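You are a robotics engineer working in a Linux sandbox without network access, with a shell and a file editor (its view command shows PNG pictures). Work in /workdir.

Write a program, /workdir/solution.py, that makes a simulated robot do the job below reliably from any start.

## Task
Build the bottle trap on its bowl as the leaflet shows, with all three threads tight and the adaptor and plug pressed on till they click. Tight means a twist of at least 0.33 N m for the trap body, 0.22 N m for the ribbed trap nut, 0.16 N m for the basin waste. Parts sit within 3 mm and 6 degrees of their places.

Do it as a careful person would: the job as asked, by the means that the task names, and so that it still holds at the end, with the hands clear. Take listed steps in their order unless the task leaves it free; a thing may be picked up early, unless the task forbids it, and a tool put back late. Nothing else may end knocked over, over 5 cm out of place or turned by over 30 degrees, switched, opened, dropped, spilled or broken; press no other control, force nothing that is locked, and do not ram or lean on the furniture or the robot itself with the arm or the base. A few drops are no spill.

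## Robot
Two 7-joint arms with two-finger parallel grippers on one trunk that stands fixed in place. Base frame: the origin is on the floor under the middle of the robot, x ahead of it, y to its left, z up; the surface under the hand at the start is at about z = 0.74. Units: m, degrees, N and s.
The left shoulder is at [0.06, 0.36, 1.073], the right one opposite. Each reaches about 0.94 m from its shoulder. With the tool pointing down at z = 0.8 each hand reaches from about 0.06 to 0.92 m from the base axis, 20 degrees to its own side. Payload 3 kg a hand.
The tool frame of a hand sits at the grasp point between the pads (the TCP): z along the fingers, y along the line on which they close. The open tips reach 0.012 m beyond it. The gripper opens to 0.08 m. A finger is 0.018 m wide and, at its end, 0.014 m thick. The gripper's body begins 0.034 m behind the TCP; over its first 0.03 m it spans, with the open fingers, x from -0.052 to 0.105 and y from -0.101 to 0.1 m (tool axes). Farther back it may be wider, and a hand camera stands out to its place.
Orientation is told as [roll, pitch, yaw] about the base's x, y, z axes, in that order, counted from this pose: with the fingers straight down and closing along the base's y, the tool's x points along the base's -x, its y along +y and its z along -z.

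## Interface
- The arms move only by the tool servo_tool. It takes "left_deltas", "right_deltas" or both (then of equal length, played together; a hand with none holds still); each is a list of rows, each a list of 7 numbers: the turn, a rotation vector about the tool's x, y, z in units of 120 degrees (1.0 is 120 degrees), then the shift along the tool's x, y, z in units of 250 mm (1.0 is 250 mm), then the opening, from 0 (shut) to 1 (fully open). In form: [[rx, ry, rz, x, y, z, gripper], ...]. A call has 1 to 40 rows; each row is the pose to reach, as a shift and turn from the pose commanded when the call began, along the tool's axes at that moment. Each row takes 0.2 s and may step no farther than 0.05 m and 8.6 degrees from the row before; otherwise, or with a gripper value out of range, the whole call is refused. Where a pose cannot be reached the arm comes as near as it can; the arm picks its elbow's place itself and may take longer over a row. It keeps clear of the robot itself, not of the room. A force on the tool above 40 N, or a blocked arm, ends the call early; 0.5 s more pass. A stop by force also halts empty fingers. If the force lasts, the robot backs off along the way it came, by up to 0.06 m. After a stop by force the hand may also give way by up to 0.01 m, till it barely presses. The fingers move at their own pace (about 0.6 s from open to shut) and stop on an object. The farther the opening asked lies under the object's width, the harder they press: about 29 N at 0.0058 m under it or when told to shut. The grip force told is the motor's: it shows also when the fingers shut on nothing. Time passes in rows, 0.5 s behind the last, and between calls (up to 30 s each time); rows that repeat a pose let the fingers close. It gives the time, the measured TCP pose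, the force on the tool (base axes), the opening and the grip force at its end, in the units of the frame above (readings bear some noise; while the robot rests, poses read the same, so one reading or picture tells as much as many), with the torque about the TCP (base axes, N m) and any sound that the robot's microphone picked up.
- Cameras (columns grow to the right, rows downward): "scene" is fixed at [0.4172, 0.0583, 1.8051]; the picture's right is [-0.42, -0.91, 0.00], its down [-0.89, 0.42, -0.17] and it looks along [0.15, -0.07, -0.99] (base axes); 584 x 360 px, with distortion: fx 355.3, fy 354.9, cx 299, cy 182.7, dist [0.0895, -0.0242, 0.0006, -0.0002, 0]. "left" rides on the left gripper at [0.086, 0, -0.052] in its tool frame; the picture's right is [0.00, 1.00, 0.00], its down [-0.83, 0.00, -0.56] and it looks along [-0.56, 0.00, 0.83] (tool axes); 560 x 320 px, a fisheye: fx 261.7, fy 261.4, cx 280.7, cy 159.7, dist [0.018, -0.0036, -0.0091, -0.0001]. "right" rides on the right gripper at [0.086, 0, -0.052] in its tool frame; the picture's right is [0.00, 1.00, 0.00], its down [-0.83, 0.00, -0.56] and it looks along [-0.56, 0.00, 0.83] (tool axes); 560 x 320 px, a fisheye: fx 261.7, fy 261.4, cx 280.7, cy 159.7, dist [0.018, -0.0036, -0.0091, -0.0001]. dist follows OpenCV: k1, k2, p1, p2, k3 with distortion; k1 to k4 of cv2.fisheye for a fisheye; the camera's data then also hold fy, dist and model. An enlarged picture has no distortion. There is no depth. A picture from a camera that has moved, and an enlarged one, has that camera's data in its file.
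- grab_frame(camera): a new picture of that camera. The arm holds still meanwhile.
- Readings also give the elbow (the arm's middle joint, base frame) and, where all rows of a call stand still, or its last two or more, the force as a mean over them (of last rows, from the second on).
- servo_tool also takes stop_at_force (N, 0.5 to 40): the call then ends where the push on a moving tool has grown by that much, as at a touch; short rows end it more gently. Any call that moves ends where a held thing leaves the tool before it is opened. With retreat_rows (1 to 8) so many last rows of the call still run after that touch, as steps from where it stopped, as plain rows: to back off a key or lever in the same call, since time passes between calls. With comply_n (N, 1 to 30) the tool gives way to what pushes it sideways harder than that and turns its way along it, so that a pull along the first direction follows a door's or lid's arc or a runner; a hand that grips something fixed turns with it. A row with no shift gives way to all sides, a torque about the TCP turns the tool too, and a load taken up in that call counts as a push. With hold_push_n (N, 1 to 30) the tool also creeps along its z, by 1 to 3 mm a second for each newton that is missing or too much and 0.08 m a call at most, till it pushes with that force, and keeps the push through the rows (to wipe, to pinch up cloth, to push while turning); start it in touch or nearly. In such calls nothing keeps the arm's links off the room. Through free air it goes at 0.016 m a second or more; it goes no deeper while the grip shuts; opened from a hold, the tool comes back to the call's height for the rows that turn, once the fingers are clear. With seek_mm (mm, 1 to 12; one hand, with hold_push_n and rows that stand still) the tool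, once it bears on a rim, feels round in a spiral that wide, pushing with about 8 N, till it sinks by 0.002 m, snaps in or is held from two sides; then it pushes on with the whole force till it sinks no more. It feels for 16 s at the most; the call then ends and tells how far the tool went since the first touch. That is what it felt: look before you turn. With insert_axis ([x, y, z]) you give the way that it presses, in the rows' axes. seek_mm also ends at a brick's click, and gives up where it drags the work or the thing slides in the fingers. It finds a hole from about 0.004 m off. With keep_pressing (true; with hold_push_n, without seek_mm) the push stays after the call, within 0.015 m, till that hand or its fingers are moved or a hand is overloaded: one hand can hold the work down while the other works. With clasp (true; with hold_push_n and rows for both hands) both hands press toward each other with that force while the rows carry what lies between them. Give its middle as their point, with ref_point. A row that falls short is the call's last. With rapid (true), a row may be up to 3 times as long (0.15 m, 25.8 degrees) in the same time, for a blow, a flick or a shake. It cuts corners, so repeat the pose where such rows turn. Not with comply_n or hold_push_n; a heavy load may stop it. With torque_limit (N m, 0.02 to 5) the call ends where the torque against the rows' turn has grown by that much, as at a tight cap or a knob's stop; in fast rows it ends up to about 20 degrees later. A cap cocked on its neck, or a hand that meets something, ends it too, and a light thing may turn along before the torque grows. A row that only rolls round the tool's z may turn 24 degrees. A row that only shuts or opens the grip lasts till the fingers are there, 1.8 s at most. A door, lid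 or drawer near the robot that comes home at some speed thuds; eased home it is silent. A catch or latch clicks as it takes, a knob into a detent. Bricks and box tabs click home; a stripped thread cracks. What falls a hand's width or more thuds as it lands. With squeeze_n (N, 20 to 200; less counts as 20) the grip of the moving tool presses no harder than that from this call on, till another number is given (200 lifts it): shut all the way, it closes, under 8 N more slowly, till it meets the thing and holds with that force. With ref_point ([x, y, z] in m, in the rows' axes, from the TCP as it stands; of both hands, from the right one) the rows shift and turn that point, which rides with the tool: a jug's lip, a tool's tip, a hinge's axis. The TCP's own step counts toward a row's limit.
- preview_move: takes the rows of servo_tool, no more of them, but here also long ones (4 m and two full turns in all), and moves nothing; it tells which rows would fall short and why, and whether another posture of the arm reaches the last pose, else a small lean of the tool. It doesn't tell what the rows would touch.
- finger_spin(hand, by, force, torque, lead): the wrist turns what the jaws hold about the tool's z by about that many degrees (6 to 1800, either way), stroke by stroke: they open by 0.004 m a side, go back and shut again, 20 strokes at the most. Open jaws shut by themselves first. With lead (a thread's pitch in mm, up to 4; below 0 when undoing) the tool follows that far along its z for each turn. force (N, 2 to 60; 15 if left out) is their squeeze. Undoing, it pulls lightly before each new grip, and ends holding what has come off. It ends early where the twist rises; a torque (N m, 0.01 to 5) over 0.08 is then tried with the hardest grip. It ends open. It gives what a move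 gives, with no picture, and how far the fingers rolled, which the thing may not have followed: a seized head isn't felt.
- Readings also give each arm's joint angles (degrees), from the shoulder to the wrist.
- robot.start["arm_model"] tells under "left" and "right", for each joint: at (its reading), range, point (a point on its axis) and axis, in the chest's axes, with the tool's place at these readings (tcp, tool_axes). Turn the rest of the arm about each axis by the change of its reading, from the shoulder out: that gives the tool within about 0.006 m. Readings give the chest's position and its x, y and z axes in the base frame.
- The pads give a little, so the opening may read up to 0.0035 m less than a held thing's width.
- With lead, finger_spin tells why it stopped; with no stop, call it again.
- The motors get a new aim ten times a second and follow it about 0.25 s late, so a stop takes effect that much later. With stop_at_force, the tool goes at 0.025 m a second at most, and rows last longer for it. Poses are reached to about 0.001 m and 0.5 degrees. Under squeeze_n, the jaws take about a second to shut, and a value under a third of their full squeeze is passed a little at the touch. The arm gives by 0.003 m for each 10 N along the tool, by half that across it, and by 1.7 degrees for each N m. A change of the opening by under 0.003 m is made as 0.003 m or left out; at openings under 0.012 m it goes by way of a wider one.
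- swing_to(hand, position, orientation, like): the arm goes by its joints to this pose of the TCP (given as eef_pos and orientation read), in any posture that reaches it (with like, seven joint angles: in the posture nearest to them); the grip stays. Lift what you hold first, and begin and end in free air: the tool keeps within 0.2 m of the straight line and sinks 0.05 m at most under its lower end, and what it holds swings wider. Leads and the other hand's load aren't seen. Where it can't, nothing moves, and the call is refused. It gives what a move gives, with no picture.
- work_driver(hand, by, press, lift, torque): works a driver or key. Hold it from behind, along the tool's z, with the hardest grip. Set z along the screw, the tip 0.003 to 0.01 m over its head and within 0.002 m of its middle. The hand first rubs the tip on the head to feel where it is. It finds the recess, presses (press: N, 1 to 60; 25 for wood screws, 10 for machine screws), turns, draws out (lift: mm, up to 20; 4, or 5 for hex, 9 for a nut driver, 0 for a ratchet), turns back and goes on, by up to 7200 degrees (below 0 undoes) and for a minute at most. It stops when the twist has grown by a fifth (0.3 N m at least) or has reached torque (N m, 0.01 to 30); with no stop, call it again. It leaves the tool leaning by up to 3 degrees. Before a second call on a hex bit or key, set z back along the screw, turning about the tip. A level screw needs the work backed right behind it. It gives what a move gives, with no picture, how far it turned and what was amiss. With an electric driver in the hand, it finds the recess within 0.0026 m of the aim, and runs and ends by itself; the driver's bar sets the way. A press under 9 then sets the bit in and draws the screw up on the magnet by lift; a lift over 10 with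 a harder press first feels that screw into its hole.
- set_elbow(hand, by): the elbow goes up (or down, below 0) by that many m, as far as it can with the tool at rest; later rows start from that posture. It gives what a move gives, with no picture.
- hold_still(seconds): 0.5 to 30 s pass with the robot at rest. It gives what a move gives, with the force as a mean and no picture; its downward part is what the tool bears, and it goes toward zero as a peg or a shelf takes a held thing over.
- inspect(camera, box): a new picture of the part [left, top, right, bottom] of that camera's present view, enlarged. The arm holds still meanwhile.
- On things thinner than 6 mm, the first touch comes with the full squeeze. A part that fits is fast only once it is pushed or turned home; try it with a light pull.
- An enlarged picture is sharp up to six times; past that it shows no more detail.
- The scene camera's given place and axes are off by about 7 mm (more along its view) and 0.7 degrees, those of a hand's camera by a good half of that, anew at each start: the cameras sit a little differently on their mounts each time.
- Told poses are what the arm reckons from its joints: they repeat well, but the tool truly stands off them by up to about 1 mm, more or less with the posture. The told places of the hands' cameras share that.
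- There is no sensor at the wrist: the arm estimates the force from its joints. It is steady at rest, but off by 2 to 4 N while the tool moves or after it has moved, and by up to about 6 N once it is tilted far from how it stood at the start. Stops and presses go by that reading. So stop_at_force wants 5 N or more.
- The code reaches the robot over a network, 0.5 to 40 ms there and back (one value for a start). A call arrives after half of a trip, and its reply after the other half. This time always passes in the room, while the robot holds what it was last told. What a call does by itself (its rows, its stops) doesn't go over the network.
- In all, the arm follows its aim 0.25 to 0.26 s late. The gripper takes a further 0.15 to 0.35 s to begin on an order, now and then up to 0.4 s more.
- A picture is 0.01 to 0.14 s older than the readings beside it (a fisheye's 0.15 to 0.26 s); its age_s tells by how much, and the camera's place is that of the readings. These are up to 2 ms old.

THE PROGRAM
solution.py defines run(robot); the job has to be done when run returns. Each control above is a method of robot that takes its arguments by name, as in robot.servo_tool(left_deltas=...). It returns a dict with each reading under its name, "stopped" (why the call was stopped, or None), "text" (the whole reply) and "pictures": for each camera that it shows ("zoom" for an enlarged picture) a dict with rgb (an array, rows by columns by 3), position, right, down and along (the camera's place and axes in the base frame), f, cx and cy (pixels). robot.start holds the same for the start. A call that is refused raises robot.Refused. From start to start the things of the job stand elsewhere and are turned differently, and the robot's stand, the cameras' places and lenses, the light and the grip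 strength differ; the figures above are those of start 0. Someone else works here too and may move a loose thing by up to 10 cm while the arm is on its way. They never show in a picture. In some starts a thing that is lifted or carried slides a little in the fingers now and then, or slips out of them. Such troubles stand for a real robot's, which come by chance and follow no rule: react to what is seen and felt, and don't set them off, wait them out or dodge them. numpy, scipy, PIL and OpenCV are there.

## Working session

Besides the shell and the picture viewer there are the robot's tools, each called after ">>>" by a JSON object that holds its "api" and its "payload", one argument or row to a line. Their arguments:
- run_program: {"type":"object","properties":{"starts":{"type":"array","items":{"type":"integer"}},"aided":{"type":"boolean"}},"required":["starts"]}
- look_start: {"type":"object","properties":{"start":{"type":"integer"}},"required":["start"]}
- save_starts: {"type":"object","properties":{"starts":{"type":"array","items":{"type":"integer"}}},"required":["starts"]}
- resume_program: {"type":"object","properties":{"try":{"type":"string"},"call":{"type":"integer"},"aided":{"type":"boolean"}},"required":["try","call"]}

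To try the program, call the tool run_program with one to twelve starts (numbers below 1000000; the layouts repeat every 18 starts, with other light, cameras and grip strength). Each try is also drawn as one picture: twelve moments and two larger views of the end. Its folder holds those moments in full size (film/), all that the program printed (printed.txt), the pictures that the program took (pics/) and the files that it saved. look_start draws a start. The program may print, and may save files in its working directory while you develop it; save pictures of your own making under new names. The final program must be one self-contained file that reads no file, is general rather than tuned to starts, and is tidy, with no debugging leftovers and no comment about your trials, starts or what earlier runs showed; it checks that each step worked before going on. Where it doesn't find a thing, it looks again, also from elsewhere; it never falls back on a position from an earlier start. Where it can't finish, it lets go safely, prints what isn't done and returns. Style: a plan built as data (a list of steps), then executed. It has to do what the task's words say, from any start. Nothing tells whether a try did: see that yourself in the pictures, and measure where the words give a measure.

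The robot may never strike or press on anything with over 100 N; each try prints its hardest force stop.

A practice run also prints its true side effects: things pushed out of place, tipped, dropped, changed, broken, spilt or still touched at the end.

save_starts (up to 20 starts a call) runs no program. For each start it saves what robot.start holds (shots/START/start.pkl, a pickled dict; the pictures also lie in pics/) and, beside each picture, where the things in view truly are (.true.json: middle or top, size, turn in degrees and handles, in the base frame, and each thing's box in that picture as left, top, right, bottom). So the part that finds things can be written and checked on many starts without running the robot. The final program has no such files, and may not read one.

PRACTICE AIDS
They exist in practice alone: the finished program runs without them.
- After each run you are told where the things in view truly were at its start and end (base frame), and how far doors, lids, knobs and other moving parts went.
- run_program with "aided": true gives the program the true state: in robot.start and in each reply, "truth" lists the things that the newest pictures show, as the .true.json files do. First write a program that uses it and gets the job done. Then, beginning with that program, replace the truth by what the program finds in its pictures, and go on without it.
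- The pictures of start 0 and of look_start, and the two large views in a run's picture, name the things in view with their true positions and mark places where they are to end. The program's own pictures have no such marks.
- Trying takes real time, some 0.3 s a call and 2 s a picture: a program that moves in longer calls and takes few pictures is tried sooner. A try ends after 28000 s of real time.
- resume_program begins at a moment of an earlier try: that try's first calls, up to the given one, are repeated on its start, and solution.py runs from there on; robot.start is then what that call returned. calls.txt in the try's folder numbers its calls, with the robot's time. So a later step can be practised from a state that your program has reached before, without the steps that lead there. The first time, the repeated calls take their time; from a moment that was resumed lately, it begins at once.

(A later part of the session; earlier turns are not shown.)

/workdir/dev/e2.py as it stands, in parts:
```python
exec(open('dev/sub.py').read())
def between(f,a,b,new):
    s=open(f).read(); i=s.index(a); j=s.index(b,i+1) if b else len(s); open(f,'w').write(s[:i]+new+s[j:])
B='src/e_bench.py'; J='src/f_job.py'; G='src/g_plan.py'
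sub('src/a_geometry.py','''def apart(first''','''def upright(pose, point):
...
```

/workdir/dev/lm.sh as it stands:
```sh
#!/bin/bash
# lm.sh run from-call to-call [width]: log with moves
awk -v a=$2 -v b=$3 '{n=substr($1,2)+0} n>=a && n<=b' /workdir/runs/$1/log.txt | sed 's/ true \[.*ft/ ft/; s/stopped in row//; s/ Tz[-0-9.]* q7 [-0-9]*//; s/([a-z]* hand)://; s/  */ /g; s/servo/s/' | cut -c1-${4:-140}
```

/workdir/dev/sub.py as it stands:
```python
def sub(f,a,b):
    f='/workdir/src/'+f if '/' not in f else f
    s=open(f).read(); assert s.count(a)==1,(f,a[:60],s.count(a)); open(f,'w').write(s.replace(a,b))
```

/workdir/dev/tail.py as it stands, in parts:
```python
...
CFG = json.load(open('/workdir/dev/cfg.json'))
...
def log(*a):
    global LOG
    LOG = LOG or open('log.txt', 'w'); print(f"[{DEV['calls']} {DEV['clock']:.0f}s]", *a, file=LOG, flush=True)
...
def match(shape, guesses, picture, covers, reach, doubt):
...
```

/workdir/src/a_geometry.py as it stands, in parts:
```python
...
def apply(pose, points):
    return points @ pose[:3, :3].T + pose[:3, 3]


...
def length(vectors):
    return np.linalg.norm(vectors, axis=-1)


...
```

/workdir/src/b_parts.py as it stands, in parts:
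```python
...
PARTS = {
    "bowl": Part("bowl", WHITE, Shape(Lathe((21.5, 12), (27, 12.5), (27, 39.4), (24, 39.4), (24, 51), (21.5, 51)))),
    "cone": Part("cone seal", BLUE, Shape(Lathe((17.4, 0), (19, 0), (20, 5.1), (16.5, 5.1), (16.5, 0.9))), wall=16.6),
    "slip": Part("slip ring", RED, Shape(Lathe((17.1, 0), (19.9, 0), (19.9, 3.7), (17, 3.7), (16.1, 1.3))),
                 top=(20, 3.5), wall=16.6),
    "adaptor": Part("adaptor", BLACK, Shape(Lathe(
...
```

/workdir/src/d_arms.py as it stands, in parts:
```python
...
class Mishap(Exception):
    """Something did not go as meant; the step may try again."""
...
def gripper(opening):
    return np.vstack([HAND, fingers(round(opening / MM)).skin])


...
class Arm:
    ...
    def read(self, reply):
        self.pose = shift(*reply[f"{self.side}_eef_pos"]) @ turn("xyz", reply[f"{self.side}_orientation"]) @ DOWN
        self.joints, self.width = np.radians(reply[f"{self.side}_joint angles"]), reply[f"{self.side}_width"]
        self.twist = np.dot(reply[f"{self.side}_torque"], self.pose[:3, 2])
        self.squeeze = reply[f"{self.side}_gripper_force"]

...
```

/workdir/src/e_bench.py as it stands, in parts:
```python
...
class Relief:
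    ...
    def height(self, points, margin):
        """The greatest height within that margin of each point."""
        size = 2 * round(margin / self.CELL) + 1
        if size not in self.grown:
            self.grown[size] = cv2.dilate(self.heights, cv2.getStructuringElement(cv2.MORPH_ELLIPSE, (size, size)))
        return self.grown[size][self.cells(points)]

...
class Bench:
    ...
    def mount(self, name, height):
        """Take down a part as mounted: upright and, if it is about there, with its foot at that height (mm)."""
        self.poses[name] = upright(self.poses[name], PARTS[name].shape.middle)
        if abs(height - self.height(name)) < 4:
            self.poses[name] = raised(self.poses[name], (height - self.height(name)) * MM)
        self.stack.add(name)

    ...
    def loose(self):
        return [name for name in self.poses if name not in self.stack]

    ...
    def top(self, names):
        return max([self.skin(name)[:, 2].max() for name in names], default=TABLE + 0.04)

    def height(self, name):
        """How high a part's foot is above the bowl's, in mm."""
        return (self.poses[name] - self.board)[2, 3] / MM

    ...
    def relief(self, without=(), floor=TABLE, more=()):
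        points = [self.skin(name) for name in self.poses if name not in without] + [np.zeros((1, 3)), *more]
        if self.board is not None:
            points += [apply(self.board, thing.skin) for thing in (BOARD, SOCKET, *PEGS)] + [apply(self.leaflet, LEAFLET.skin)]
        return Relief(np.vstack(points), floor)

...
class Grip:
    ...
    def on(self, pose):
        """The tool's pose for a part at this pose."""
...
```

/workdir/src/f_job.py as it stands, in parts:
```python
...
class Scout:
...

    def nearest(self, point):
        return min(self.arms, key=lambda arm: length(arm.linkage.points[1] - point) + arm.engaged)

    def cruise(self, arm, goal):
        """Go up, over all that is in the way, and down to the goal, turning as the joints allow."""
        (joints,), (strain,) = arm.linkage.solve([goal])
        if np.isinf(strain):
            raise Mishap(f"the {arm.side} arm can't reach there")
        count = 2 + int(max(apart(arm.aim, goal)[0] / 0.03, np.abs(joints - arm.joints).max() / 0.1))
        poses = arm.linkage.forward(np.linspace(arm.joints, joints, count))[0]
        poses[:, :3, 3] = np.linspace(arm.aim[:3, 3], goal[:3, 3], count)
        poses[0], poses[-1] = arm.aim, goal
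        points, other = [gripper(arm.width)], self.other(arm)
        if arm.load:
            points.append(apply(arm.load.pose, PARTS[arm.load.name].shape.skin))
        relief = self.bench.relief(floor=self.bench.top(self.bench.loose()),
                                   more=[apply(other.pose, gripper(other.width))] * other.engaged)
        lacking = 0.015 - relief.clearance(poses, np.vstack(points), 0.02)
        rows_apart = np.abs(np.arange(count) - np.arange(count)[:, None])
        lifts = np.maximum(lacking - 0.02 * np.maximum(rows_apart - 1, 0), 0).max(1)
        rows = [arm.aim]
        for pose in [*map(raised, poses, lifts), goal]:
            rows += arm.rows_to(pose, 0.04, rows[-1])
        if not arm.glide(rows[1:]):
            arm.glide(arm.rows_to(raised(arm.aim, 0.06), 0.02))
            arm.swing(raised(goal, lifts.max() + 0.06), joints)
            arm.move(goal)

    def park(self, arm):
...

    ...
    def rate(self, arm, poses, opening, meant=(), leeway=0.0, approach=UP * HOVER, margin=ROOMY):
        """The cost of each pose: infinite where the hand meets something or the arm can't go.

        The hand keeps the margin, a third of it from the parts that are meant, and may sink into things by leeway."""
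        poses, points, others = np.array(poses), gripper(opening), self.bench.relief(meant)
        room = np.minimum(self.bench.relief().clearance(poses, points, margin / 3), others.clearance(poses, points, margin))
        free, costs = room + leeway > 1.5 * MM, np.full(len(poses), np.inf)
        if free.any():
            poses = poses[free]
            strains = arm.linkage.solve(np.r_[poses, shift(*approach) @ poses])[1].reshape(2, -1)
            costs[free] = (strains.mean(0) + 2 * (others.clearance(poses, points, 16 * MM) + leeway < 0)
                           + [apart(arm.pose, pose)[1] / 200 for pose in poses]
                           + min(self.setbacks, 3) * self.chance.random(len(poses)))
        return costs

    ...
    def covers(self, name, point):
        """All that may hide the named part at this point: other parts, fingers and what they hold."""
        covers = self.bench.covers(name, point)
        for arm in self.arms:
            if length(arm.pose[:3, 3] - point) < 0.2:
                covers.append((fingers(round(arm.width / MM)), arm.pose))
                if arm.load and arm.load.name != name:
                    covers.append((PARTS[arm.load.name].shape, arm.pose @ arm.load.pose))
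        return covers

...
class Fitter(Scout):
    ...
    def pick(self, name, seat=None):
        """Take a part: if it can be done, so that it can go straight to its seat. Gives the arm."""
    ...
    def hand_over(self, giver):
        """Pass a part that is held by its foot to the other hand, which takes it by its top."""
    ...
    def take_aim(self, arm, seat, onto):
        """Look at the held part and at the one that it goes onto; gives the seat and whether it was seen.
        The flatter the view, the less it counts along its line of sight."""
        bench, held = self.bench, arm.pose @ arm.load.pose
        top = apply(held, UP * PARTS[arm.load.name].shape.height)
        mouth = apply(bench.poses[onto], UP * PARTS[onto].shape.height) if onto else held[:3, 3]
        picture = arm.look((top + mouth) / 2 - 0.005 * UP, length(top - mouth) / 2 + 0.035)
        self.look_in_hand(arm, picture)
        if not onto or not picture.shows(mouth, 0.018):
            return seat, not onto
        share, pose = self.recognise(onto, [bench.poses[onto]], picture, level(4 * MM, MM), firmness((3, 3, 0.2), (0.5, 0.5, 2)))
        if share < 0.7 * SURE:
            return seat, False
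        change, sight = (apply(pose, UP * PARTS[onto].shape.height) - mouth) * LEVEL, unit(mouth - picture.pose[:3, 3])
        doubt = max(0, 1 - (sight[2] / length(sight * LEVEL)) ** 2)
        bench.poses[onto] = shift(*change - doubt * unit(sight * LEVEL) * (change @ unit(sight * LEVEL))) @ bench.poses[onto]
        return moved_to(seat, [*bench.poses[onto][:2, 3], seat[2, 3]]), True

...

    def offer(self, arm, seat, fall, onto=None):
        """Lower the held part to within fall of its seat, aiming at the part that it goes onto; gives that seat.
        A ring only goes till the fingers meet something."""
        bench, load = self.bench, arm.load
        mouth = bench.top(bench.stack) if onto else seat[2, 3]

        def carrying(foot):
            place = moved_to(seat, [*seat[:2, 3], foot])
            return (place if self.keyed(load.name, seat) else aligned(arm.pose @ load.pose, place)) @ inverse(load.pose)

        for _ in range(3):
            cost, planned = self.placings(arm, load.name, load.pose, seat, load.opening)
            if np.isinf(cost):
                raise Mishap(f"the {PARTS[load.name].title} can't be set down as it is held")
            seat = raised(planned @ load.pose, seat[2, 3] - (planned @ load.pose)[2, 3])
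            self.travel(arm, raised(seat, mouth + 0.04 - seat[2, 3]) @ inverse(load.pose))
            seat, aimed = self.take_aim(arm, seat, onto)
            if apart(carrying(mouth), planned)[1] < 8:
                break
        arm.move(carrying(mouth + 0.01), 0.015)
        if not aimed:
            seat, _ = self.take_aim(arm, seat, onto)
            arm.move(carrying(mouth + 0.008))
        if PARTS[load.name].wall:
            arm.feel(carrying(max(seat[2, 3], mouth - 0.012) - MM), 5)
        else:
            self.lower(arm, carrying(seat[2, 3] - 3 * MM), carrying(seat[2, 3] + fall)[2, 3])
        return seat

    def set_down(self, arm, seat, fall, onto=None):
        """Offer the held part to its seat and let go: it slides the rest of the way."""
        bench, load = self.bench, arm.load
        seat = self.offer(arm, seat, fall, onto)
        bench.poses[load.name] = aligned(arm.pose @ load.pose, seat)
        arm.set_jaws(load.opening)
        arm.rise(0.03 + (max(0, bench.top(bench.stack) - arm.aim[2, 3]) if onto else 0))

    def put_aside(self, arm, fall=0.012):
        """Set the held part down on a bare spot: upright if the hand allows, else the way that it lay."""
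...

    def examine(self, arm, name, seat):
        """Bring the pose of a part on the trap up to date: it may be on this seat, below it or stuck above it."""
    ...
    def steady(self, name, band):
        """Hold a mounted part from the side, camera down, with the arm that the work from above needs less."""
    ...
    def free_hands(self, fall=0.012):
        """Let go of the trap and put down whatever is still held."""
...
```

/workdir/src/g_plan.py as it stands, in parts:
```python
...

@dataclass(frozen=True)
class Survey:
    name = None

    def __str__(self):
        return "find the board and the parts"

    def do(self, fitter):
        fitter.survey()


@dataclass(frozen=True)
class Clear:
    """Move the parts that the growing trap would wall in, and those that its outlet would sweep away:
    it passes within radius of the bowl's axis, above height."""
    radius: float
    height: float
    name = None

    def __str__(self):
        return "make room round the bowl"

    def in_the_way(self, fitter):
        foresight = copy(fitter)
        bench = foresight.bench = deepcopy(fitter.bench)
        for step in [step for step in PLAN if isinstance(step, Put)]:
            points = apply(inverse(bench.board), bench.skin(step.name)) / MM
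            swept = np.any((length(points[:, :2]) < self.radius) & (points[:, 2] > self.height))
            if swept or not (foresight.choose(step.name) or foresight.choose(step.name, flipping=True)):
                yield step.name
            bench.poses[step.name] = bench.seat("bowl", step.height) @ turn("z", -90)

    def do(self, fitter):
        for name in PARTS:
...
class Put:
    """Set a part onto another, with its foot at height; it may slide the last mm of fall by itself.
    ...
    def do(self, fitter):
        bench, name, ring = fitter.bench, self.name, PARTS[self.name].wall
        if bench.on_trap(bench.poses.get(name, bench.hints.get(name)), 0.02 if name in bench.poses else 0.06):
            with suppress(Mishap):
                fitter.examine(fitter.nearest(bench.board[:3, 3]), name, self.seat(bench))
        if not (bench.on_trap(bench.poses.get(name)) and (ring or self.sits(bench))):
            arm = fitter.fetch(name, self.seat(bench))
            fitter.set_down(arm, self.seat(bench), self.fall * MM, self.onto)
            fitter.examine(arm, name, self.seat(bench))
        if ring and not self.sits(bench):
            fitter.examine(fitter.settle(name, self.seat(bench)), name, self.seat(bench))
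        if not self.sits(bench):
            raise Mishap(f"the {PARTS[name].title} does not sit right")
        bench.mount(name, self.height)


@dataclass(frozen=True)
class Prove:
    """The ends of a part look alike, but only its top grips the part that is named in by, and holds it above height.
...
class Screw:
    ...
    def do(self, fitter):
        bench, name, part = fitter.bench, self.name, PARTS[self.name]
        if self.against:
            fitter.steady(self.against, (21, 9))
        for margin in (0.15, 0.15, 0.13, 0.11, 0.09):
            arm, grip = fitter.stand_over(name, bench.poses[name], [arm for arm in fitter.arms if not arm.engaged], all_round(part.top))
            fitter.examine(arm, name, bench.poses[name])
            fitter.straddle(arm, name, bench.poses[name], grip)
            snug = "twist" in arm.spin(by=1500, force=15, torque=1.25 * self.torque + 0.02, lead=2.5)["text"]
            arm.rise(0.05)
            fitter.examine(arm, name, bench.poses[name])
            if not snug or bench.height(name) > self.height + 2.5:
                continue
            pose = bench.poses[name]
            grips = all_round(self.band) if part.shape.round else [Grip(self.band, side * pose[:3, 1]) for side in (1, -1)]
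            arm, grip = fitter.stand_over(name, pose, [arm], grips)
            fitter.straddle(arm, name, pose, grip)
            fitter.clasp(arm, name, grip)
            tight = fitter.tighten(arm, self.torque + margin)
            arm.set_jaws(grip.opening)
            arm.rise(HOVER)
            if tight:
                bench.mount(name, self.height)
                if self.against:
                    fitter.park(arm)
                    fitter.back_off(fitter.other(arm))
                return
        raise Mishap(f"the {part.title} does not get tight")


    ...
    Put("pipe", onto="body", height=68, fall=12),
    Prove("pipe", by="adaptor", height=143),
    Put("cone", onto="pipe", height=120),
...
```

```bash
cd /workdir && cp -r src dev/src_ctx8 && python3 - <<'E'
exec(open('dev/sub.py').read())
sub('g_plan.py','''    def do(self, fitter):
        bench, name, ring = fitter.bench, self.name, PARTS[self.name].wall
''','''    def place(self, fitter):
        bench, name, ring = fitter.bench, self.name, PARTS[self.name].wall
''')
sub('g_plan.py','''            raise Mishap(f"the {PARTS[name].title} does not sit right")
        bench.mount(name, self.height)
''','''            raise Mishap(f"the {PARTS[name].title} does not sit right")

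    def do(self, fitter):
        self.place(fitter)
        fitter.bench.mount(self.name, self.height)
''')
s=open('src/g_plan.py').read()
a=s.index('@dataclass(frozen=True)\nclass Prove'); b=s.index('@dataclass(frozen=True)\nclass Screw')
s=s[:a]+'''@dataclass(frozen=True)
class Prove:
    """The ends of a part look alike, but only its top grips what goes onto it. So if it has toppled, make that
    trial: with a grip, hold the part at band to get the two apart again; with none, turn it over."""
    name: str
    trial: Put
    band: tuple

    def __str__(self):
        return f"make sure that the {PARTS[self.name].title} is the right way up"

    def do(self, fitter):
        bench, name = fitter.bench, self.name
        if name not in bench.toppled:
            return
        self.trial.place(fitter)
        gripped = bench.height(self.trial.name) > self.trial.height - 6
        if gripped:
            fitter.steady(name, self.band)
        arm = fitter.pick(self.trial.name)
        fitter.park(arm)
        fitter.free_hands()
        fitter.examine(arm, name, bench.poses[name])
        if not gripped:
            arm = fitter.pick(name)
            arm.load.pose = arm.load.pose @ PARTS[name].shape.flip
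            fitter.hand_over(arm)
        bench.toppled.remove(name)
        if not gripped:
            raise Mishap(f"the {PARTS[name].title} was upside down")


'''+s[b:]
s=s.replace('''    Prove("pipe", by="adaptor", height=143),''','''    Prove("pipe", trial=Put("adaptor", onto="pipe", height=149), band=(16, 66)),''')
open('src/g_plan.py','w').write(s)
sub('f_job.py','''    def cruise(self, arm, goal):''','''    def holder(self, arm):
        """The points of the other hand, if that is holding the work."""
        other = self.other(arm)
        return [apply(other.pose, gripper(other.width))] if other.engaged else []

    def cruise(self, arm, goal):''')
sub('f_job.py','''        points, other = [gripper(arm.width)], self.other(arm)
''','''        points = [gripper(arm.width)]
''')
sub('f_job.py','''        relief = self.bench.relief(floor=self.bench.top(self.bench.loose()),
                                   more=[apply(other.pose, gripper(other.width))] * other.engaged)
''','''        relief = self.bench.relief(floor=self.bench.top(self.bench.loose()), more=self.holder(arm))
''')
sub('f_job.py','''gripper(opening), self.bench.relief(meant)
''','''gripper(opening), self.bench.relief(meant, more=self.holder(arm))
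''')
sub('f_job.py','''            for arm in self.arms:
                costs = self.rate(arm, [grip.on(pose) for grip, pose in batch]''','''            for arm in self.free_arms():
                costs = self.rate(arm, [grip.on(pose) for grip, pose in batch]''')
sub('f_job.py','''    def nearest(self, point):
        return min(self.arms, key=lambda arm: length(arm.linkage.points[1] - point) + arm.engaged)
''','''    def free_arms(self):
        return [arm for arm in self.arms if not arm.engaged]

    def nearest(self, point):
        return min(self.free_arms(), key=lambda arm: length(arm.linkage.points[1] - point))
''')
sub('g_plan.py','[arm for arm in fitter.arms if not arm.engaged]','fitter.free_arms()')
sub('f_job.py','''    def offer(self, arm, seat, fall, onto=None):
        """Lower the held part to within fall of its seat, aiming at the part that it goes onto; gives that seat.
        A ring only goes till the fingers meet something."""''','''    def set_down(self, arm, seat, fall, onto=None):
        """Lower the held part to within fall of its seat, aiming at the part that it goes onto, and let go: it slides
        the rest of the way. A ring only goes till the fingers meet something."""''')
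sub('f_job.py','''        return seat

    def set_down(self, arm, seat, fall, onto=None):
        """Offer the held part to its seat and let go: it slides the rest of the way."""
        bench, load = self.bench, arm.load
        seat = self.offer(arm, seat, fall, onto)
''','')
E
grep -n "def set_down" -A36 src/f_job.py; cat build.sh; cat dev/cfg.json; grep -n "^ *1[5-7][0-9]" runs/040_start230/calls.txt | head -3; head -3 runs/040_start230/calls.txt;  grep -n "===" runs/040_start230/log.txt
```

```text
448:    def set_down(self, arm, seat, fall, onto=None):
449-        """Lower the held part to within fall of its seat, aiming at the part that it goes onto, and let go: it slides
450-        the rest of the way. A ring only goes till the fingers meet something."""
451-        bench, load = self.bench, arm.load
452-        mouth = bench.top(bench.stack) if onto else seat[2, 3]
453-
454-        def carrying(foot):
455-            place = moved_to(seat, [*seat[:2, 3], foot])
456-            return (place if self.keyed(load.name, seat) else aligned(arm.pose @ load.pose, place)) @ inverse(load.pose)
457-
458-        for _ in range(3):
459-            cost, planned = self.placings(arm, load.name, load.pose, seat, load.opening)
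460-            if np.isinf(cost):
461-                raise Mishap(f"the {PARTS[load.name].title} can't be set down as it is held")
462-            seat = raised(planned @ load.pose, seat[2, 3] - (planned @ load.pose)[2, 3])
463-            self.travel(arm, raised(seat, mouth + 0.04 - seat[2, 3]) @ inverse(load.pose))
464-            seat, aimed = self.take_aim(arm, seat, onto)
465-            if apart(carrying(mouth), planned)[1] < 8:
466-                break
467-        arm.move(carrying(mouth + 0.01), 0.015)
468-        if not aimed:
469-            seat, _ = self.take_aim(arm, seat, onto)
470-            arm.move(carrying(mouth + 0.008))
471-        if PARTS[load.name].wall:
472-            arm.feel(carrying(max(seat[2, 3], mouth - 0.012) - MM), 5)
473-        else:
474-            self.lower(arm, carrying(seat[2, 3] - 3 * MM), carrying(seat[2, 3] + fall)[2, 3])
475-        bench.poses[load.name] = aligned(arm.pose @ load.pose, seat)
476-        arm.set_jaws(load.opening)
477-        arm.rise(0.03 + (max(0, bench.top(bench.stack) - arm.aim[2, 3]) if onto else 0))
478-
479-    def put_aside(self, arm, fall=0.012):
480-        """Set the held part down on a bare spot: upright if the hand allows, else the way that it lay."""
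481-        spot, shape, taken = self.bench.free_spot(arm.sign), PARTS[arm.load.name].shape, arm.load.taken
482-        lying = spot @ shift(*-apply(taken, shape.middle)[:2], 3 * MM - apply(taken, shape.skin)[:, 2].min()) @ taken
483-        self.set_down(arm, spot if self.can_place(arm, spot) else lying, fall)
484-
#!/bin/bash
# build.sh [dev]: concatenates src/*.py (+ dev/tail.py) into solution.py
cd /workdir; python3 - "$@" <<'P'
import glob,sys
fs=sorted(glob.glob('src/[a-z]_*.py'))+(['dev/'+a+'.py' for a in sys.argv[1:]])
open('solution.py','w').write('\n\n\n'.join(open(f).read().strip('\n') for f in fs)+'\n')
P
python3 -m py_compile solution.py && wc -l solution.py; python3 -m pyflakes solution.py 2>/dev/null | head
{"mishaps": 6, "keep": 1, "resume": {"463": {"state": "039_start230/state6.pkl", "patch": "bench.poses['pipe']=step.seat(bench); bench.toppled={'pipe'}", "stop": "put the cone seal onto the inlet pipe"}}}150:150 413.9 s servo_tool
151:151 415.0 s servo_tool
152:152 416.9 s servo_tool
1 2.2 s servo_tool
2 2.2 s grab_frame
3 4.8 s servo_tool
1:[144 0s] === 6 put the inlet pipe onto the trap body (try 0) real 689s cpu 1s
5:[146 465s] === 7 make sure that the inlet pipe is the right way up (try 0) real 696s cpu 1s
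60:[192 572s] === 6 put the inlet pipe onto the trap body (try 0) real 956s cpu 11s
80:[207 600s] === 7 make sure that the inlet pipe is the right way up (try 1) real 1028s cpu 15s
110:[231 647s] === 6 put the inlet pipe onto the trap body (try 0) real 1165s cpu 21s
124:[242 669s] === 6 put the inlet pipe onto the trap body (try 1) real 1196s cpu 24s
157:[271 756s] === 6 put the inlet pipe onto the trap body (try 2) real 1317s cpu 38s
171:[277 772s] === 6 put the inlet pipe onto the trap body (try 3) real 1343s cpu 41s
```

```bash
cd /workdir && python3 - <<'E'
exec(open('dev/sub.py').read())
sub('g_plan.py','''            fitter.hand_over(arm)
        bench.toppled.remove(name)
        if not gripped:
            raise''','''            fitter.hand_over(arm)
            raise''')
s=open('dev/tail.py').read()
s=s.replace('''            do(self, fitter)
        except Mishap''','''            if CFG.get('prove'): fitter.bench.toppled.add('pipe')
            do(self, fitter)
        except Mishap''')
open('dev/tail.py','w').write(s)
E
./build.sh tail
```

```text
1846 solution.py
```

>>> {"api": "resume_program", "payload": {
  "try": "039_start230",
  "call": 173,
  "aided": true
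}}

```text
start 230: the program ran to its end; ended at 1054 s after 236 calls; force stops 0; side effects: bt socket on the floor; picture: runs/041_start230/film.png
truly, at the start (base frame, m): bowl seal middle [0.473, 0.15, 0.763], turned -90.0 degrees; dip tube middle [0.486, -0.176, 0.776], turned 95.0 degrees; inlet pipe middle [0.606, -0.034, 0.796], turned -78.0 degrees; cone seal middle [0.473, -0.25, 0.763], turned -90.0 degrees; slip ring middle [0.643, 0.05, 0.763], turned -90.0 degrees; trap body middle [0.513, -0.334, 0.778], turned -167.0 degrees; ribbed trap nut middle [0.663, -0.143, 0.762], turned -27.0 degrees; waste adaptor middle [0.553, -0.429, 0.77], turned -80.0 degrees; basin waste middle [0.619, 0.129, 0.776], turned 69.0 degrees; click plug middle [0.481, 0.243, 0.769], turned 113.0 degrees; trap bowl middle [0.583, -0.1, 0.778], turned -90.0 degrees; bottle trap board middle [0.548, -0.1, 0.759], turned -90.0 degrees; bottle trap leaflet middle [0.846, -0.085, 0.873], turned -91.0 degrees
truly, at the end (base frame, m): bowl seal middle [0.583, -0.1, 0.794], turned -89.0 degrees; inlet pipe middle [0.583, -0.1, 0.864], turned 69.0 degrees; cone seal middle [0.473, -0.25, 0.763], turned -90.0 degrees; slip ring middle [0.643, 0.05, 0.763], turned -90.0 degrees; trap body middle [0.583, -0.114, 0.834], turned -90.0 degrees; ribbed trap nut middle [0.663, -0.143, 0.762], turned -27.0 degrees; waste adaptor middle [-0.089, 0.872, 0.024], turned 5.0 degrees; basin waste middle [0.619, 0.129, 0.776], turned 69.0 degrees; click plug middle [0.481, 0.243, 0.769], turned 113.0 degrees
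While trying to make sure that the inlet pipe is the right way up: the adaptor slipped out of the fingers.
While trying to make sure that the inlet pipe is the right way up: the adaptor is not in sight.
While trying to make sure that the inlet pipe is the right way up: the adaptor is not in sight.
While trying to make sure that the inlet pipe is the right way up: the adaptor is not in sight.
While trying to make sure that the inlet pipe is the right way up: the adaptor is not in sight.
MISHAP make sure that the inlet pipe is the right way up the adaptor is not in sight
stopped early
```

```bash
cd /workdir && dev/lm.sh 041_start230 0 290 170 | cut -c1-150 | awk 'NR>25' | head -130
```

```text
[163 504s] . r s3 [ 360.9 -560.5 1151. ] [ -0.1 -0.2 -29.9] w63.8 g0 F[-0.7 -1. 0.4] 
[164 510s] . l s27 [ 583.3 -100.2 992. ] [ 0.1 0.6 30.1] w55.3 g0 F[-0.3 -1. -0.4] 
[165 512s] . l s2 [583.4 -99.8 992.3] [ 0.5 0.5 30.1] w65.3 g0 F[-0.7 -0.1 0.2] 
[166 512s] ov007_adaptor share 0.73 moved [-0.5 0.2 0.6] err [-0.7 -0.5 -0.3] tilt 0/0 ft [0.89, 0.926]
[167 513s] . l s2 [582.2 -99.6 967.7] [-0.1 0.1 30.1] w65.3 g0 F[0.4 0.5 0.6] 
[168 517s] . l s19 [582.5 -99.8 922.8] [-0.1 0.1 30.1] w65.3 g0 F[-0.7 -0.8 1.2] 
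[169 519s] . l s3 [582.5 -99.7 922.7] [-0.1 0.1 30.1] w47.9 g34 F[-0.7 -0.7 1.2] 
[170 520s] . l s4 [582.3 -99.8 952.5] [-0.1 0.1 30.1] w47.9 g35 F[-0.5 -0.1 0.1] 
[171 525s] . l s28 [ 403.2 430.1 1111.4] [ 8.6 0.7 29.9] w15.0 g0 F[-0.2 -0.4 0.5] heard: thud | 22 the held thing left the tool; the commanded pose i
[171 525s] MISHAP the adaptor slipped out of the fingers
[171 525s] === 7 make sure that the inlet pipe is the right way up (try 1) real 119s cpu 6s
[171 525s] hunt adaptor x1 0.00 0s []
[171 525s] hunt adaptor x74 0.00 0s []
[172 529s] . l s16 [ 445.1 488.5 1104.1] [ 0.1 -0.2 -37.9] w0.0 g27 F[-0.6 0.5 -0.1] heard: thud, thud
[174 532s] . l s9 [ 479.5 318.1 1104.3] [ 0.1 -0.1 -61.4] w0.0 g27 F[-0.1 0.4 0.9] 
[176 534s] . l s10 [ 516. 120.4 1104.6] [ 0. -0.2 -81.3] w0.0 g27 F[0.4 0.3 0.4] 
[178 540s] . l s25 [ 359.6 560.6 1149.9] [ 0. -0.1 29.9] w0.0 g27 F[-0.4 -0.2 1.3] 
[179 544s] . r s17 [ 434.4 -158.3 1104.1] [ -0.1 0. -27.3] w63.8 g0 F[-1.1 -1.2 0.3] 
[181 547s] . r s11 [ 465.4 -331.7 1104.2] [ 0. 0.1 -52.2] w63.8 g0 F[-0.4 0. 0.3] 
[183 550s] . r s10 [ 502.2 -513. 1104. ] [ 0.2 0.1 -73.8] w63.8 g0 F[-0.3 -1.6 0.4] 
[184 550s] hunt adaptor x1 0.00 1s err [ 559.2 -723.5 723.2] tilt 3/80 ft [-0.005, 0.052] [np.float64(0.0), np.float64(0.0)]
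[184 550s] hunt adaptor x74 0.00 11s err [ 717.1 -529. 748.8] tilt 82/80 ft [-0.005, 0.052] [np.float64(0.0), np.float64(0.0)]
[185 564s] . r s13 [ 360.4 -560. 1150.1] [ -0.2 0.2 -29.9] w63.8 g0 F[-1. -1.1 1. ] 
[186 566s] . l s9 [ 422.2 406.6 1104.1] [-0.1 0.1 7.3] w0.0 g27 F[ 1.6 -0.5 1. ] 
[188 569s] . l s9 [ 426.5 251.7 1104.6] [ -0.1 -0.3 -16.4] w0.0 g28 F[ 0.4 -0.3 0.9] 
[190 572s] . l s10 [ 443.3 76.3 1104.2] [ 0.1 0. -36.3] w0.0 g27 F[0.1 0. 1.1] 
[192 576s] . l s20 [ 359.8 560.7 1149.9] [ 0.1 0.2 30. ] w0.0 g27 F[-0.3 -0.1 -0.2] 
[193 580s] . r s14 [ 427. -243.4 1103.9] [ 0. -0.1 17.6] w63.8 g0 F[-1.8 -0.9 0.9] 
[195 582s] . r s9 [ 422.8 -405.6 1104.8] [ 0.1 -0.1 -7.2] w63.8 g0 F[ 0.3 -0.6 1.7] 
[197 585s] . r s9 [ 435.8 -566.4 1104.2] [ 0.1 0. -28.7] w63.8 g0 F[-1.1 -0.6 0.5] 
[198 585s] hunt adaptor x1 0.00 0s err [ 566. -724.5 722. ] tilt 9/80 ft [-0.005, 0.052] [np.float64(0.0), np.float64(0.0)]
[198 585s] hunt adaptor x74 0.00 10s err [ 709. -531.2 747.2] tilt 79/80 ft [-0.005, 0.052] [np.float64(0.0), np.float64(0.0)]
[199 597s] . r s6 [ 360. -559.4 1150.3] [ -0.1 0.1 -30. ] w63.8 g0 F[-0.5 -0.4 0.4] 
[200 601s] . l s13 [ 464.8 332. 1104.4] [ 0.1 0.2 52.3] w0.0 g27 F[-0.8 0.4 0.5] 
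[202 604s] . l s11 [ 435.5 167.1 1104.3] [ 0.1 -0.1 28.4] w0.0 g27 F[-0.5 0.6 0.1] 
[204 607s] . l s12 [ 422.8 -5.6 1104.6] [-0.1 0.1 8.4] w0.0 g27 F[-0.7 0.2 0.8] 
[206 612s] . l s23 [ 360.5 560.4 1149.7] [ 0.1 0. 29.9] w0.0 g27 F[-0.6 -0.4 0.5] 
[207 617s] . r s23 [ 481.5 -308.3 1104.8] [ 0. 0.1 62.6] w63.8 g0 F[-1.4 -1.9 0.3] 
[209 620s] . r s10 [ 445. -488.1 1104.8] [ 0.2 -0.1 37.8] w63.8 g0 F[-1.2 -0.3 0.2] 
[211 622s] . r s9 [ 425.9 -650.7 1104.1] [-0.2 0. 16.3] w63.8 g0 F[-1.2 -1.6 0.3] 
[212 622s] hunt adaptor x1 0.00 0s err [ 561.4 -719.5 724.4] tilt 5/80 ft [-0.005, 0.052] [np.float64(0.0), np.float64(0.0)]
[212 622s] hunt adaptor x74 0.00 10s err [ 493.7 -1110.5 768.8] tilt 81/80 ft [-0.005, 0.052] [np.float64(0.0), np.float64(0.0)]
[212 622s] MISHAP the adaptor is not in sight
[212 622s] === 7 make sure that the inlet pipe is the right way up (try 2) real 305s cpu 42s
[212 622s] hunt adaptor x1 0.00 0s []
[212 622s] hunt adaptor x74 0.00 0s []
[213 636s] . r s12 [ 359.7 -560.1 1150.1] [ 0.2 -0.1 -29.7] w63.8 g0 F[-0.8 -1.4 0.7] 
[214 640s] . l s13 [ 465. 331.8 1104.5] [-0.2 0.2 52.1] w0.0 g27 F[-0.2 -1.1 0.4] 
[216 642s] . l s11 [ 435.5 166.9 1104.5] [ 0.1 0.1 28.7] w0.0 g28 F[-0.1 0.2 0.7] 
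[218 646s] . l s12 [ 422.7 -5.9 1104.7] [0.1 0. 8.6] w0.0 g27 F[-0.9 -0.4 0.4] 
[220 651s] . l s23 [ 360.6 560.8 1149.5] [ 0. 0.2 29.9] w0.0 g27 F[-1.1 0. 0.2] 
[221 656s] . r s23 [ 481.9 -308.2 1104.2] [ 0. 0. 62.8] w63.8 g0 F[-0.3 -0.5 1.7] 
[223 659s] . r s10 [ 445.1 -488. 1104.3] [ 0.1 -0.1 37.9] w63.8 g0 F[-0.3 0. 0.6] 
[225 661s] . r s9 [ 425.5 -650.9 1104.4] [ 0.1 0.2 16.2] w63.8 g0 F[-2.1 0.1 1.1] 
[226 661s] hunt adaptor x1 0.00 0s err [ 557.4 -724.1 726.5] tilt 2/80 ft [-0.005, 0.052] [np.float64(0.0), np.float64(0.0)]
[226 661s] hunt adaptor x74 0.00 10s err [ 491.5 -1086.1 754.6] tilt 81/80 ft [-0.005, 0.052] [np.float64(0.0), np.float64(0.0)]
[227 675s] . r s12 [ 359.7 -560.1 1149.7] [ 0. -0.3 -30. ] w63.8 g0 F[-0.6 -1.9 1.7] 
[228 678s] . l s14 [ 444.8 487.9 1105.1] [ 0.2 0.1 -37.5] w0.0 g27 F[-1. 0.4 0.7] 
[230 680s] . l s9 [ 480. 317.5 1104.7] [ 0.2 0.1 -61.4] w0.0 g27 F[ 0. -0.1 0.3] 
[232 683s] . l s10 [ 516.1 119.6 1104.7] [ 0.1 0.1 -81.6] w0.0 g27 F[-0.4 -0.5 1.2] 
[234 688s] . l s19 [ 359.7 559.3 1150.7] [ 0. -0.3 29.9] w0.0 g27 F[ 0.5 -0.9 0.8] 
[235 692s] . r s17 [ 433.7 -158.8 1104.1] [ 0. 0. -27.7] w63.8 g0 F[-0.9 -1.8 0.5] 
[237 695s] . r s11 [ 464.7 -332.2 1104.5] [ -0.1 0.3 -52.3] w63.8 g0 F[-0.9 -0.5 0.7] 
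[239 697s] . r s10 [ 501.3 -513.1 1104.5] [ 0.2 0.1 -73.7] w63.8 g0 F[-1.2 -1. 0.2] 
[240 697s] hunt adaptor x1 0.00 0s err [ 559.5 -723.6 724. ] tilt 4/80 ft [-0.005, 0.052] [np.float64(0.0), np.float64(0.0)]
[240 697s] hunt adaptor x74 0.00 10s err [ 718.7 -528.6 752.2] tilt 82/80 ft [-0.005, 0.052] [np.float64(0.0), np.float64(0.0)]
[241 710s] . r s12 [ 359.8 -559.9 1150.2] [ 0. -0.1 -29.9] w63.8 g0 F[-0.1 -1.2 0.6] 
[242 713s] . l s9 [ 422.8 406.4 1104.2] [-0.1 -0.1 7.3] w0.0 g27 F[-0.5 0.4 0.3] 
[244 715s] . l s9 [ 427.1 252.1 1104.2] [ -0.3 -0.1 -16.4] w0.0 g28 F[ 0.3 -0.4 0. ] 
[246 718s] . l s9 [ 444.9 76.4 1104.7] [ 0. 0. -36.4] w0.0 g27 F[ 0.1 -0.1 -0.1] 
[248 723s] . l s20 [ 358.9 560.3 1149.2] [-0.1 0.3 30.1] w0.0 g27 F[-0.4 0.4 0.6] 
[249 726s] . r s15 [ 427.1 -243.3 1104. ] [ 0. 0.2 17.6] w63.8 g0 F[-1.5 -1.4 1.1] 
[251 729s] . r s9 [ 422.3 -406. 1104.3] [ 0. 0.2 -7.2] w63.8 g0 F[-0.3 -0.8 1.2] 
[253 731s] . r s9 [ 435.1 -566.3 1104.4] [ -0.1 0.1 -28.7] w63.8 g0 F[-1.8 -1.7 0.8] 
[254 731s] hunt adaptor x1 0.00 0s err [ 557.4 -720.6 734.9] tilt 0/80 ft [-0.005, 0.052] [np.float64(0.0), np.float64(0.0)]
[254 731s] hunt adaptor x74 0.00 10s err [ 720.6 -1386.6 735. ] tilt 83/80 ft [-0.005, 0.052] [np.float64(0.0), np.float64(0.0)]
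[254 731s] MISHAP the adaptor is not in sight
[254 731s] === 7 make sure that the inlet pipe is the right way up (try 3) real 489s cpu 77s
[254 731s] hunt adaptor x1 0.00 0s []
[254 731s] hunt adaptor x74 0.00 0s []
[255 744s] . r s6 [ 359.9 -560.1 1150. ] [ 0.2 0. -29.9] w63.8 g0 F[-0.3 -1.5 -0.2] 
[256 747s] . l s12 [ 465.5 331.8 1103.9] [ 0.2 -0.2 52.1] w0.0 g27 F[-0.8 0.1 0.5] 
[258 750s] . l s10 [ 435.2 167.2 1104. ] [-0.2 -0.2 28.5] w0.0 g27 F[-0.9 -0.7 0.2] 
[260 753s] . l s11 [ 423. -6.4 1102.7] [ 0. -0.3 8.3] w0.0 g27 F[-0.5 -0.3 0.5] 
[262 758s] . l s23 [ 358.8 560. 1151.5] [ 0.1 0.1 30.1] w0.0 g27 F[ 0.3 -0.5 0.7] 
[263 763s] . r s23 [ 481.4 -308.4 1105. ] [ 0. 0. 62.7] w63.8 g0 F[-0.9 -1.2 -0.6] 
[265 766s] . r s10 [ 445.3 -487.9 1104.5] [-0.2 0.2 37.7] w63.8 g0 F[-1.3 -0.9 1.7] 
[267 768s] . r s9 [ 425.7 -651.2 1104.2] [ 0. 0.2 16.4] w63.8 g0 F[-1.1 -0.7 0.2] 
[268 768s] hunt adaptor x1 0.00 0s err [ 556.4 -723.5 733.3] tilt 3/80 ft [-0.005, 0.052] [np.float64(0.0), np.float64(0.0)]
[268 768s] hunt adaptor x74 0.00 10s err [ 596.2 -966. 747. ] tilt 79/80 ft [-0.005, 0.052] [0.0, np.float64(0.0)]
[269 782s] . r s12 [ 359.8 -560. 1150.4] [ 0.2 -0.1 -30.2] w63.8 g0 F[-1.1 -1.7 0.9] 
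[270 785s] . l s9 [ 422.7 406.3 1104.9] [ 0. -0.1 7.3] w0.0 g28 F[-0.6 -0.3 0.3] 
[272 787s] . l s9 [ 426.5 251.7 1104.6] [ -0.1 0. -16.6] w0.0 g28 F[-0.3 -0.4 -0.5] 
[274 790s] . l s9 [ 443.5 76.1 1103.4] [ 0. 0. -36.4] w0.0 g27 F[ 0.4 -0.9 0.9] 
[276 794s] . l s20 [ 360.9 560.2 1151.3] [ 0. -0.1 30.1] w0.0 g28 F[ 0.1 -0.1 0.8] 
[277 798s] . r s14 [ 426.7 -243.2 1105. ] [ 0.2 -0.1 17.6] w63.8 g0 F[-1.8 -1.3 1.4] 
[279 800s] . r s9 [ 422. -405.9 1104.4] [ 0.1 -0.1 -7.3] w63.8 g0 F[-1.6 0. -1.2] 
[281 803s] . r s9 [ 435.3 -566.5 1104.7] [ 0. -0.2 -28.5] w63.8 g0 F[-1.8 0. 0.1] 
[282 803s] hunt adaptor x1 0.00 0s err [ 557.6 -719.3 735.9] tilt 2/80 ft [-0.005, 0.052] [np.float64(0.0), np.float64(0.0)]
[282 803s] hunt adaptor x74 0.00 10s err [ 714. -530.9 748.3] tilt 80/80 ft [-0.005, 0.052] [np.float64(0.0), np.float64(0.0)]
[283 816s] . r s6 [ 360.1 -559.6 1150.1] [ -0.1 -0.1 -29.8] w63.8 g0 F[-0.6 -0.5 1. ] 
[284 819s] . l s15 [ 444.2 487.8 1104. ] [ -0.1 0.1 -37.9] w0.0 g28 F[-0.9 -1.1 0.7] 
[286 822s] . l s9 [ 480.4 317.6 1105. ] [ -0.2 -0.1 -61.5] w0.0 g27 F[-0.2 -0.1 0.3] 
[288 824s] . l s10 [ 517. 120.6 1104.5] [ -0.1 -0.1 -81.3] w0.0 g27 F[-0.2 -0.6 0. ] 
[290 830s] . l s22 [ 360. 560.4 1150. ] [ 0.2 0. 29.9] w0.0 g27 F[-0.3 -0.6 1.2] 
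```

```bash
cd /workdir && cat > dev/slips.py <<'E'
import re,glob,numpy as np,sys
for f in sorted(glob.glob('runs/0[3-9]*/log.txt')):
    L=open(f).read().split('\n'); step=''; grip=None
    for i,l in enumerate(L):
        if '===' in l: step=re.sub(r' \(try.*','',l.split('=== ')[1])[:32]
        m=re.match(r'\[(\d+) (\d+)s\]\s+\. (\w) (\w+) \[([^\]]*)\] \[[^\]]*\] w([\d.]+) g(\d+)',l)
        if not m: continue
        p=np.array(m[5].split(),float); t=int(m[2]); g=int(m[7])
        if 'left the tool' in l or (i+1<len(L) and 'slipped' in L[i+1]):
            if grip: print(f[5:-8],step.ljust(32),f'dt {t-grip[0]:3d} way {way+np.linalg.norm(p-last):4.0f} rise {p[2]-grip[1][2]:4.0f} z {p[2]:.0f} calls {int(m[1])-grip[2]}', 'thud' in l)
            grip=None
        elif g>8 and not grip: grip=(t,p,int(m[1])); way=0; last=p
        elif g<3: grip=None
        elif grip: way+=np.linalg.norm(p-last); last=p
E
python3 dev/slips.py
```

```text
035_start198 1 put the bowl seal onto the bow dt   1 way    5 rise    3 z 773 calls 1 False
035_start199 1 put the bowl seal onto the bow dt   1 way    5 rise    3 z 773 calls 1 False
035_start199 13 put the basin waste onto the  dt   4 way  218 rise  149 z 950 calls 2 False
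035_start201 1 put the bowl seal onto the bow dt   1 way    5 rise    2 z 773 calls 1 False
035_start203 1 put the bowl seal onto the bow dt   1 way    5 rise    2 z 773 calls 1 False
035_start204 1 put the bowl seal onto the bow dt   1 way    5 rise    3 z 773 calls 1 False
035_start204 6 put the inlet pipe onto the tr dt   3 way   91 rise   70 z 899 calls 2 False
035_start204 6 put the inlet pipe onto the tr dt   3 way   76 rise   69 z 840 calls 2 False
035_start204 15 put the plug onto the basin w dt   3 way   97 rise   62 z 850 calls 2 False
035_start209 15 put the plug onto the basin w dt   4 way  214 rise  122 z 909 calls 2 True
035_start210 1 put the bowl seal onto the bow dt   1 way    5 rise    2 z 773 calls 1 False
035_start210 1 put the bowl seal onto the bow dt   1 way   30 rise   30 z 807 calls 1 False
035_start210 8 put the slip ring onto the inl dt   3 way   96 rise   80 z 848 calls 2 False
036_start199 2 put the bowl seal onto the bow dt   1 way    6 rise    3 z 773 calls 1 False
036_start199 2 put the bowl seal onto the bow dt   5 way  312 rise   77 z 853 calls 2 False
036_start199 2 put the bowl seal onto the bow dt   1 way    7 rise    6 z 812 calls 1 False
036_start199 3 put the dip tube onto the bowl dt   3 way  126 rise  112 z 914 calls 2 False
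036_start199 4 put the trap body onto the dip dt   2 way  110 rise  109 z 890 calls 2 False
036_start200 7 put the cone seal onto the inl dt   2 way    6 rise    6 z 914 calls 1 False
036_start201 2 put the bowl seal onto the bow dt   1 way    5 rise    2 z 772 calls 1 False
036_start201 2 put the bowl seal onto the bow dt  11 way  345 rise   47 z 823 calls 6 False
036_start201 13 put the basin waste onto the  dt   1 way   29 rise   29 z 830 calls 1 False
036_start204 4 put the trap body onto the dip dt  16 way  191 rise  137 z 918 calls 3 True
036_start204 11 put the adaptor onto the inle dt   3 way  125 rise   76 z 859 calls 2 False
036_start206 2 put the bowl seal onto the bow dt   1 way    4 rise    2 z 773 calls 1 False
036_start210 2 put the bowl seal onto the bow dt   1 way    5 rise    2 z 772 calls 1 False
036_start210 2 put the bowl seal onto the bow dt   3 way  217 rise   98 z 875 calls 2 False
036_start210 6 put the inlet pipe onto the tr dt   2 way   30 rise   30 z 860 calls 1 False
036_start212 7 put the cone seal onto the inl dt   2 way   26 rise   26 z 804 calls 1 False
036_start212 7 put the cone seal onto the inl dt   1 way    8 rise    6 z 916 calls 1 False
036_start213 6 put the inlet pipe onto the tr dt   2 way   30 rise   30 z 859 calls 1 False
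036_start213 15 put the plug onto the basin w dt   1 way   31 rise   31 z 818 calls 1 False
036_start214 2 put the bowl seal onto the bow dt   1 way    6 rise    6 z 812 calls 1 False
036_start214 2 put the bowl seal onto the bow dt   1 way    6 rise    6 z 811 calls 1 False
036_start214 2 put the bowl seal onto the bow dt   1 way    6 rise    6 z 812 calls 1 False
038_start216 2 put the bowl seal onto the bow dt   1 way    5 rise    3 z 773 calls 1 False
038_start217 2 put the bowl seal onto the bow dt   1 way    1 rise    1 z 771 calls 1 False
038_start217 7 put the cone seal onto the inl dt   1 way    7 rise    7 z 915 calls 1 False
038_start217 7 put the cone seal onto the inl dt   1 way    6 rise    6 z 914 calls 1 False
038_start219 7 put the cone seal onto the inl dt   1 way    9 rise    8 z 915 calls 1 False
038_start224 3 put the dip tube onto the bowl dt   4 way  209 rise  110 z 913 calls 2 True
038_start225 2 put the bowl seal onto the bow dt   1 way    5 rise    3 z 773 calls 1 False
038_start226 2 put the bowl seal onto the bow dt   1 way    6 rise    3 z 773 calls 1 False
038_start226 3 put the dip tube onto the bowl dt   4 way  175 rise  112 z 914 calls 2 True
038_start227 2 put the bowl seal onto the bow dt   1 way    4 rise    2 z 772 calls 1 False
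038_start227 7 put the cone seal onto the inl dt   1 way    7 rise    7 z 915 calls 1 False
039_start228 2 put the bowl seal onto the bow dt   1 way    5 rise    3 z 773 calls 1 False
039_start230 6 put the inlet pipe onto the tr dt   3 way  171 rise  103 z 933 calls 2 False
039_start233 2 put the bowl seal onto the bow dt   1 way    5 rise    3 z 773 calls 1 False
039_start238 2 put the bowl seal onto the bow dt   1 way    5 rise    3 z 773 calls 1 False
039_start241 2 put the bowl seal onto the bow dt   1 way    5 rise    2 z 774 calls 1 False
041_start230 7 make sure that the inlet pipe  dt   6 way  611 rise  189 z 1111 calls 2 True
```

```bash
cd /workdir && python3 - <<'E'
exec(open('dev/sub.py').read())
sub('g_plan.py','''        arm = fitter.pick(self.trial.name)
        fitter.park(arm)
''','''        arm = fitter.pick(self.trial.name)
        fitter.put_aside(arm)
        fitter.park(arm)
''')
E
./build.sh tail
```

```text
1847 solution.py
```

>>> {"api": "resume_program", "payload": {
  "try": "039_start230",
  "call": 173,
  "aided": true
}}

```text
start 230: the program ran to its end; ended at 906 s after 162 calls; force stops 2, the hardest at 40 N; side effects: bt board is still touched; picture: runs/042_start230/film.png
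truly, at the start (base frame, m): bowl seal middle [0.473, 0.15, 0.763], turned -90.0 degrees; dip tube middle [0.486, -0.176, 0.776], turned 95.0 degrees; inlet pipe middle [0.606, -0.034, 0.796], turned -78.0 degrees; cone seal middle [0.473, -0.25, 0.763], turned -90.0 degrees; slip ring middle [0.643, 0.05, 0.763], turned -90.0 degrees; trap body middle [0.513, -0.334, 0.778], turned -167.0 degrees; ribbed trap nut middle [0.663, -0.143, 0.762], turned -27.0 degrees; waste adaptor middle [0.553, -0.429, 0.77], turned -80.0 degrees; basin waste middle [0.619, 0.129, 0.776], turned 69.0 degrees; click plug middle [0.481, 0.243, 0.769], turned 113.0 degrees; trap bowl middle [0.583, -0.1, 0.778], turned -90.0 degrees; bottle trap board middle [0.548, -0.1, 0.759], turned -90.0 degrees; bottle trap leaflet middle [0.846, -0.085, 0.873], turned -91.0 degrees
truly, at the end (base frame, m): bowl seal middle [0.584, -0.1, 0.794], turned -88.0 degrees; inlet pipe middle [0.583, -0.1, 0.864], turned -15.0 degrees; cone seal middle [0.473, -0.25, 0.763], turned -90.0 degrees; slip ring middle [0.643, 0.05, 0.763], turned -90.0 degrees; trap body middle [0.583, -0.114, 0.834], turned -89.0 degrees; ribbed trap nut middle [0.663, -0.143, 0.762], turned -27.0 degrees; waste adaptor middle [0.583, -0.1, 0.919], turned -86.0 degrees; basin waste middle [0.619, 0.129, 0.776], turned 69.0 degrees; click plug middle [0.481, 0.243, 0.769], turned 113.0 degrees; trap bowl middle [0.583, -0.1, 0.778], turned -91.0 degrees; bottle trap board middle [0.548, -0.1, 0.759], turned -90.0 degrees; bottle trap leaflet middle [0.846, -0.085, 0.873], turned -91.0 degrees; mosaic border board middle [0.507, -0.1, 0.55], turned -90.0 degrees; white and blue tile middle [0.395, 0.18, 0.557], turned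 1.0 degrees
While trying to make sure that the inlet pipe is the right way up: the inlet pipe was upside down.
While trying to make sure that the inlet pipe is the right way up: the adaptor can't be set down as it is held.
While trying to make sure that the inlet pipe is the right way up: the left arm was stopped: stopped in row 36 (left hand): the force on the tool passed its limit at 40 N (the readings are from after the stop); the commanded pose is now the measured one.
While trying to make sure that the inlet pipe is the right way up: the fingers missed the inlet pipe.
While trying to make sure that the inlet pipe is the right way up: the left arm was stopped: stopped in row 17 (left hand): the arm was blocked; the commanded pose is now the measured one.
MISHAP make sure that the inlet pipe is the right way up the left arm was stopped: stopped in row 18 (left hand): the force on the tool passed its limit at 40 N (the readings are from after the stop); the commanded pose is now the measured one
stopped early
```

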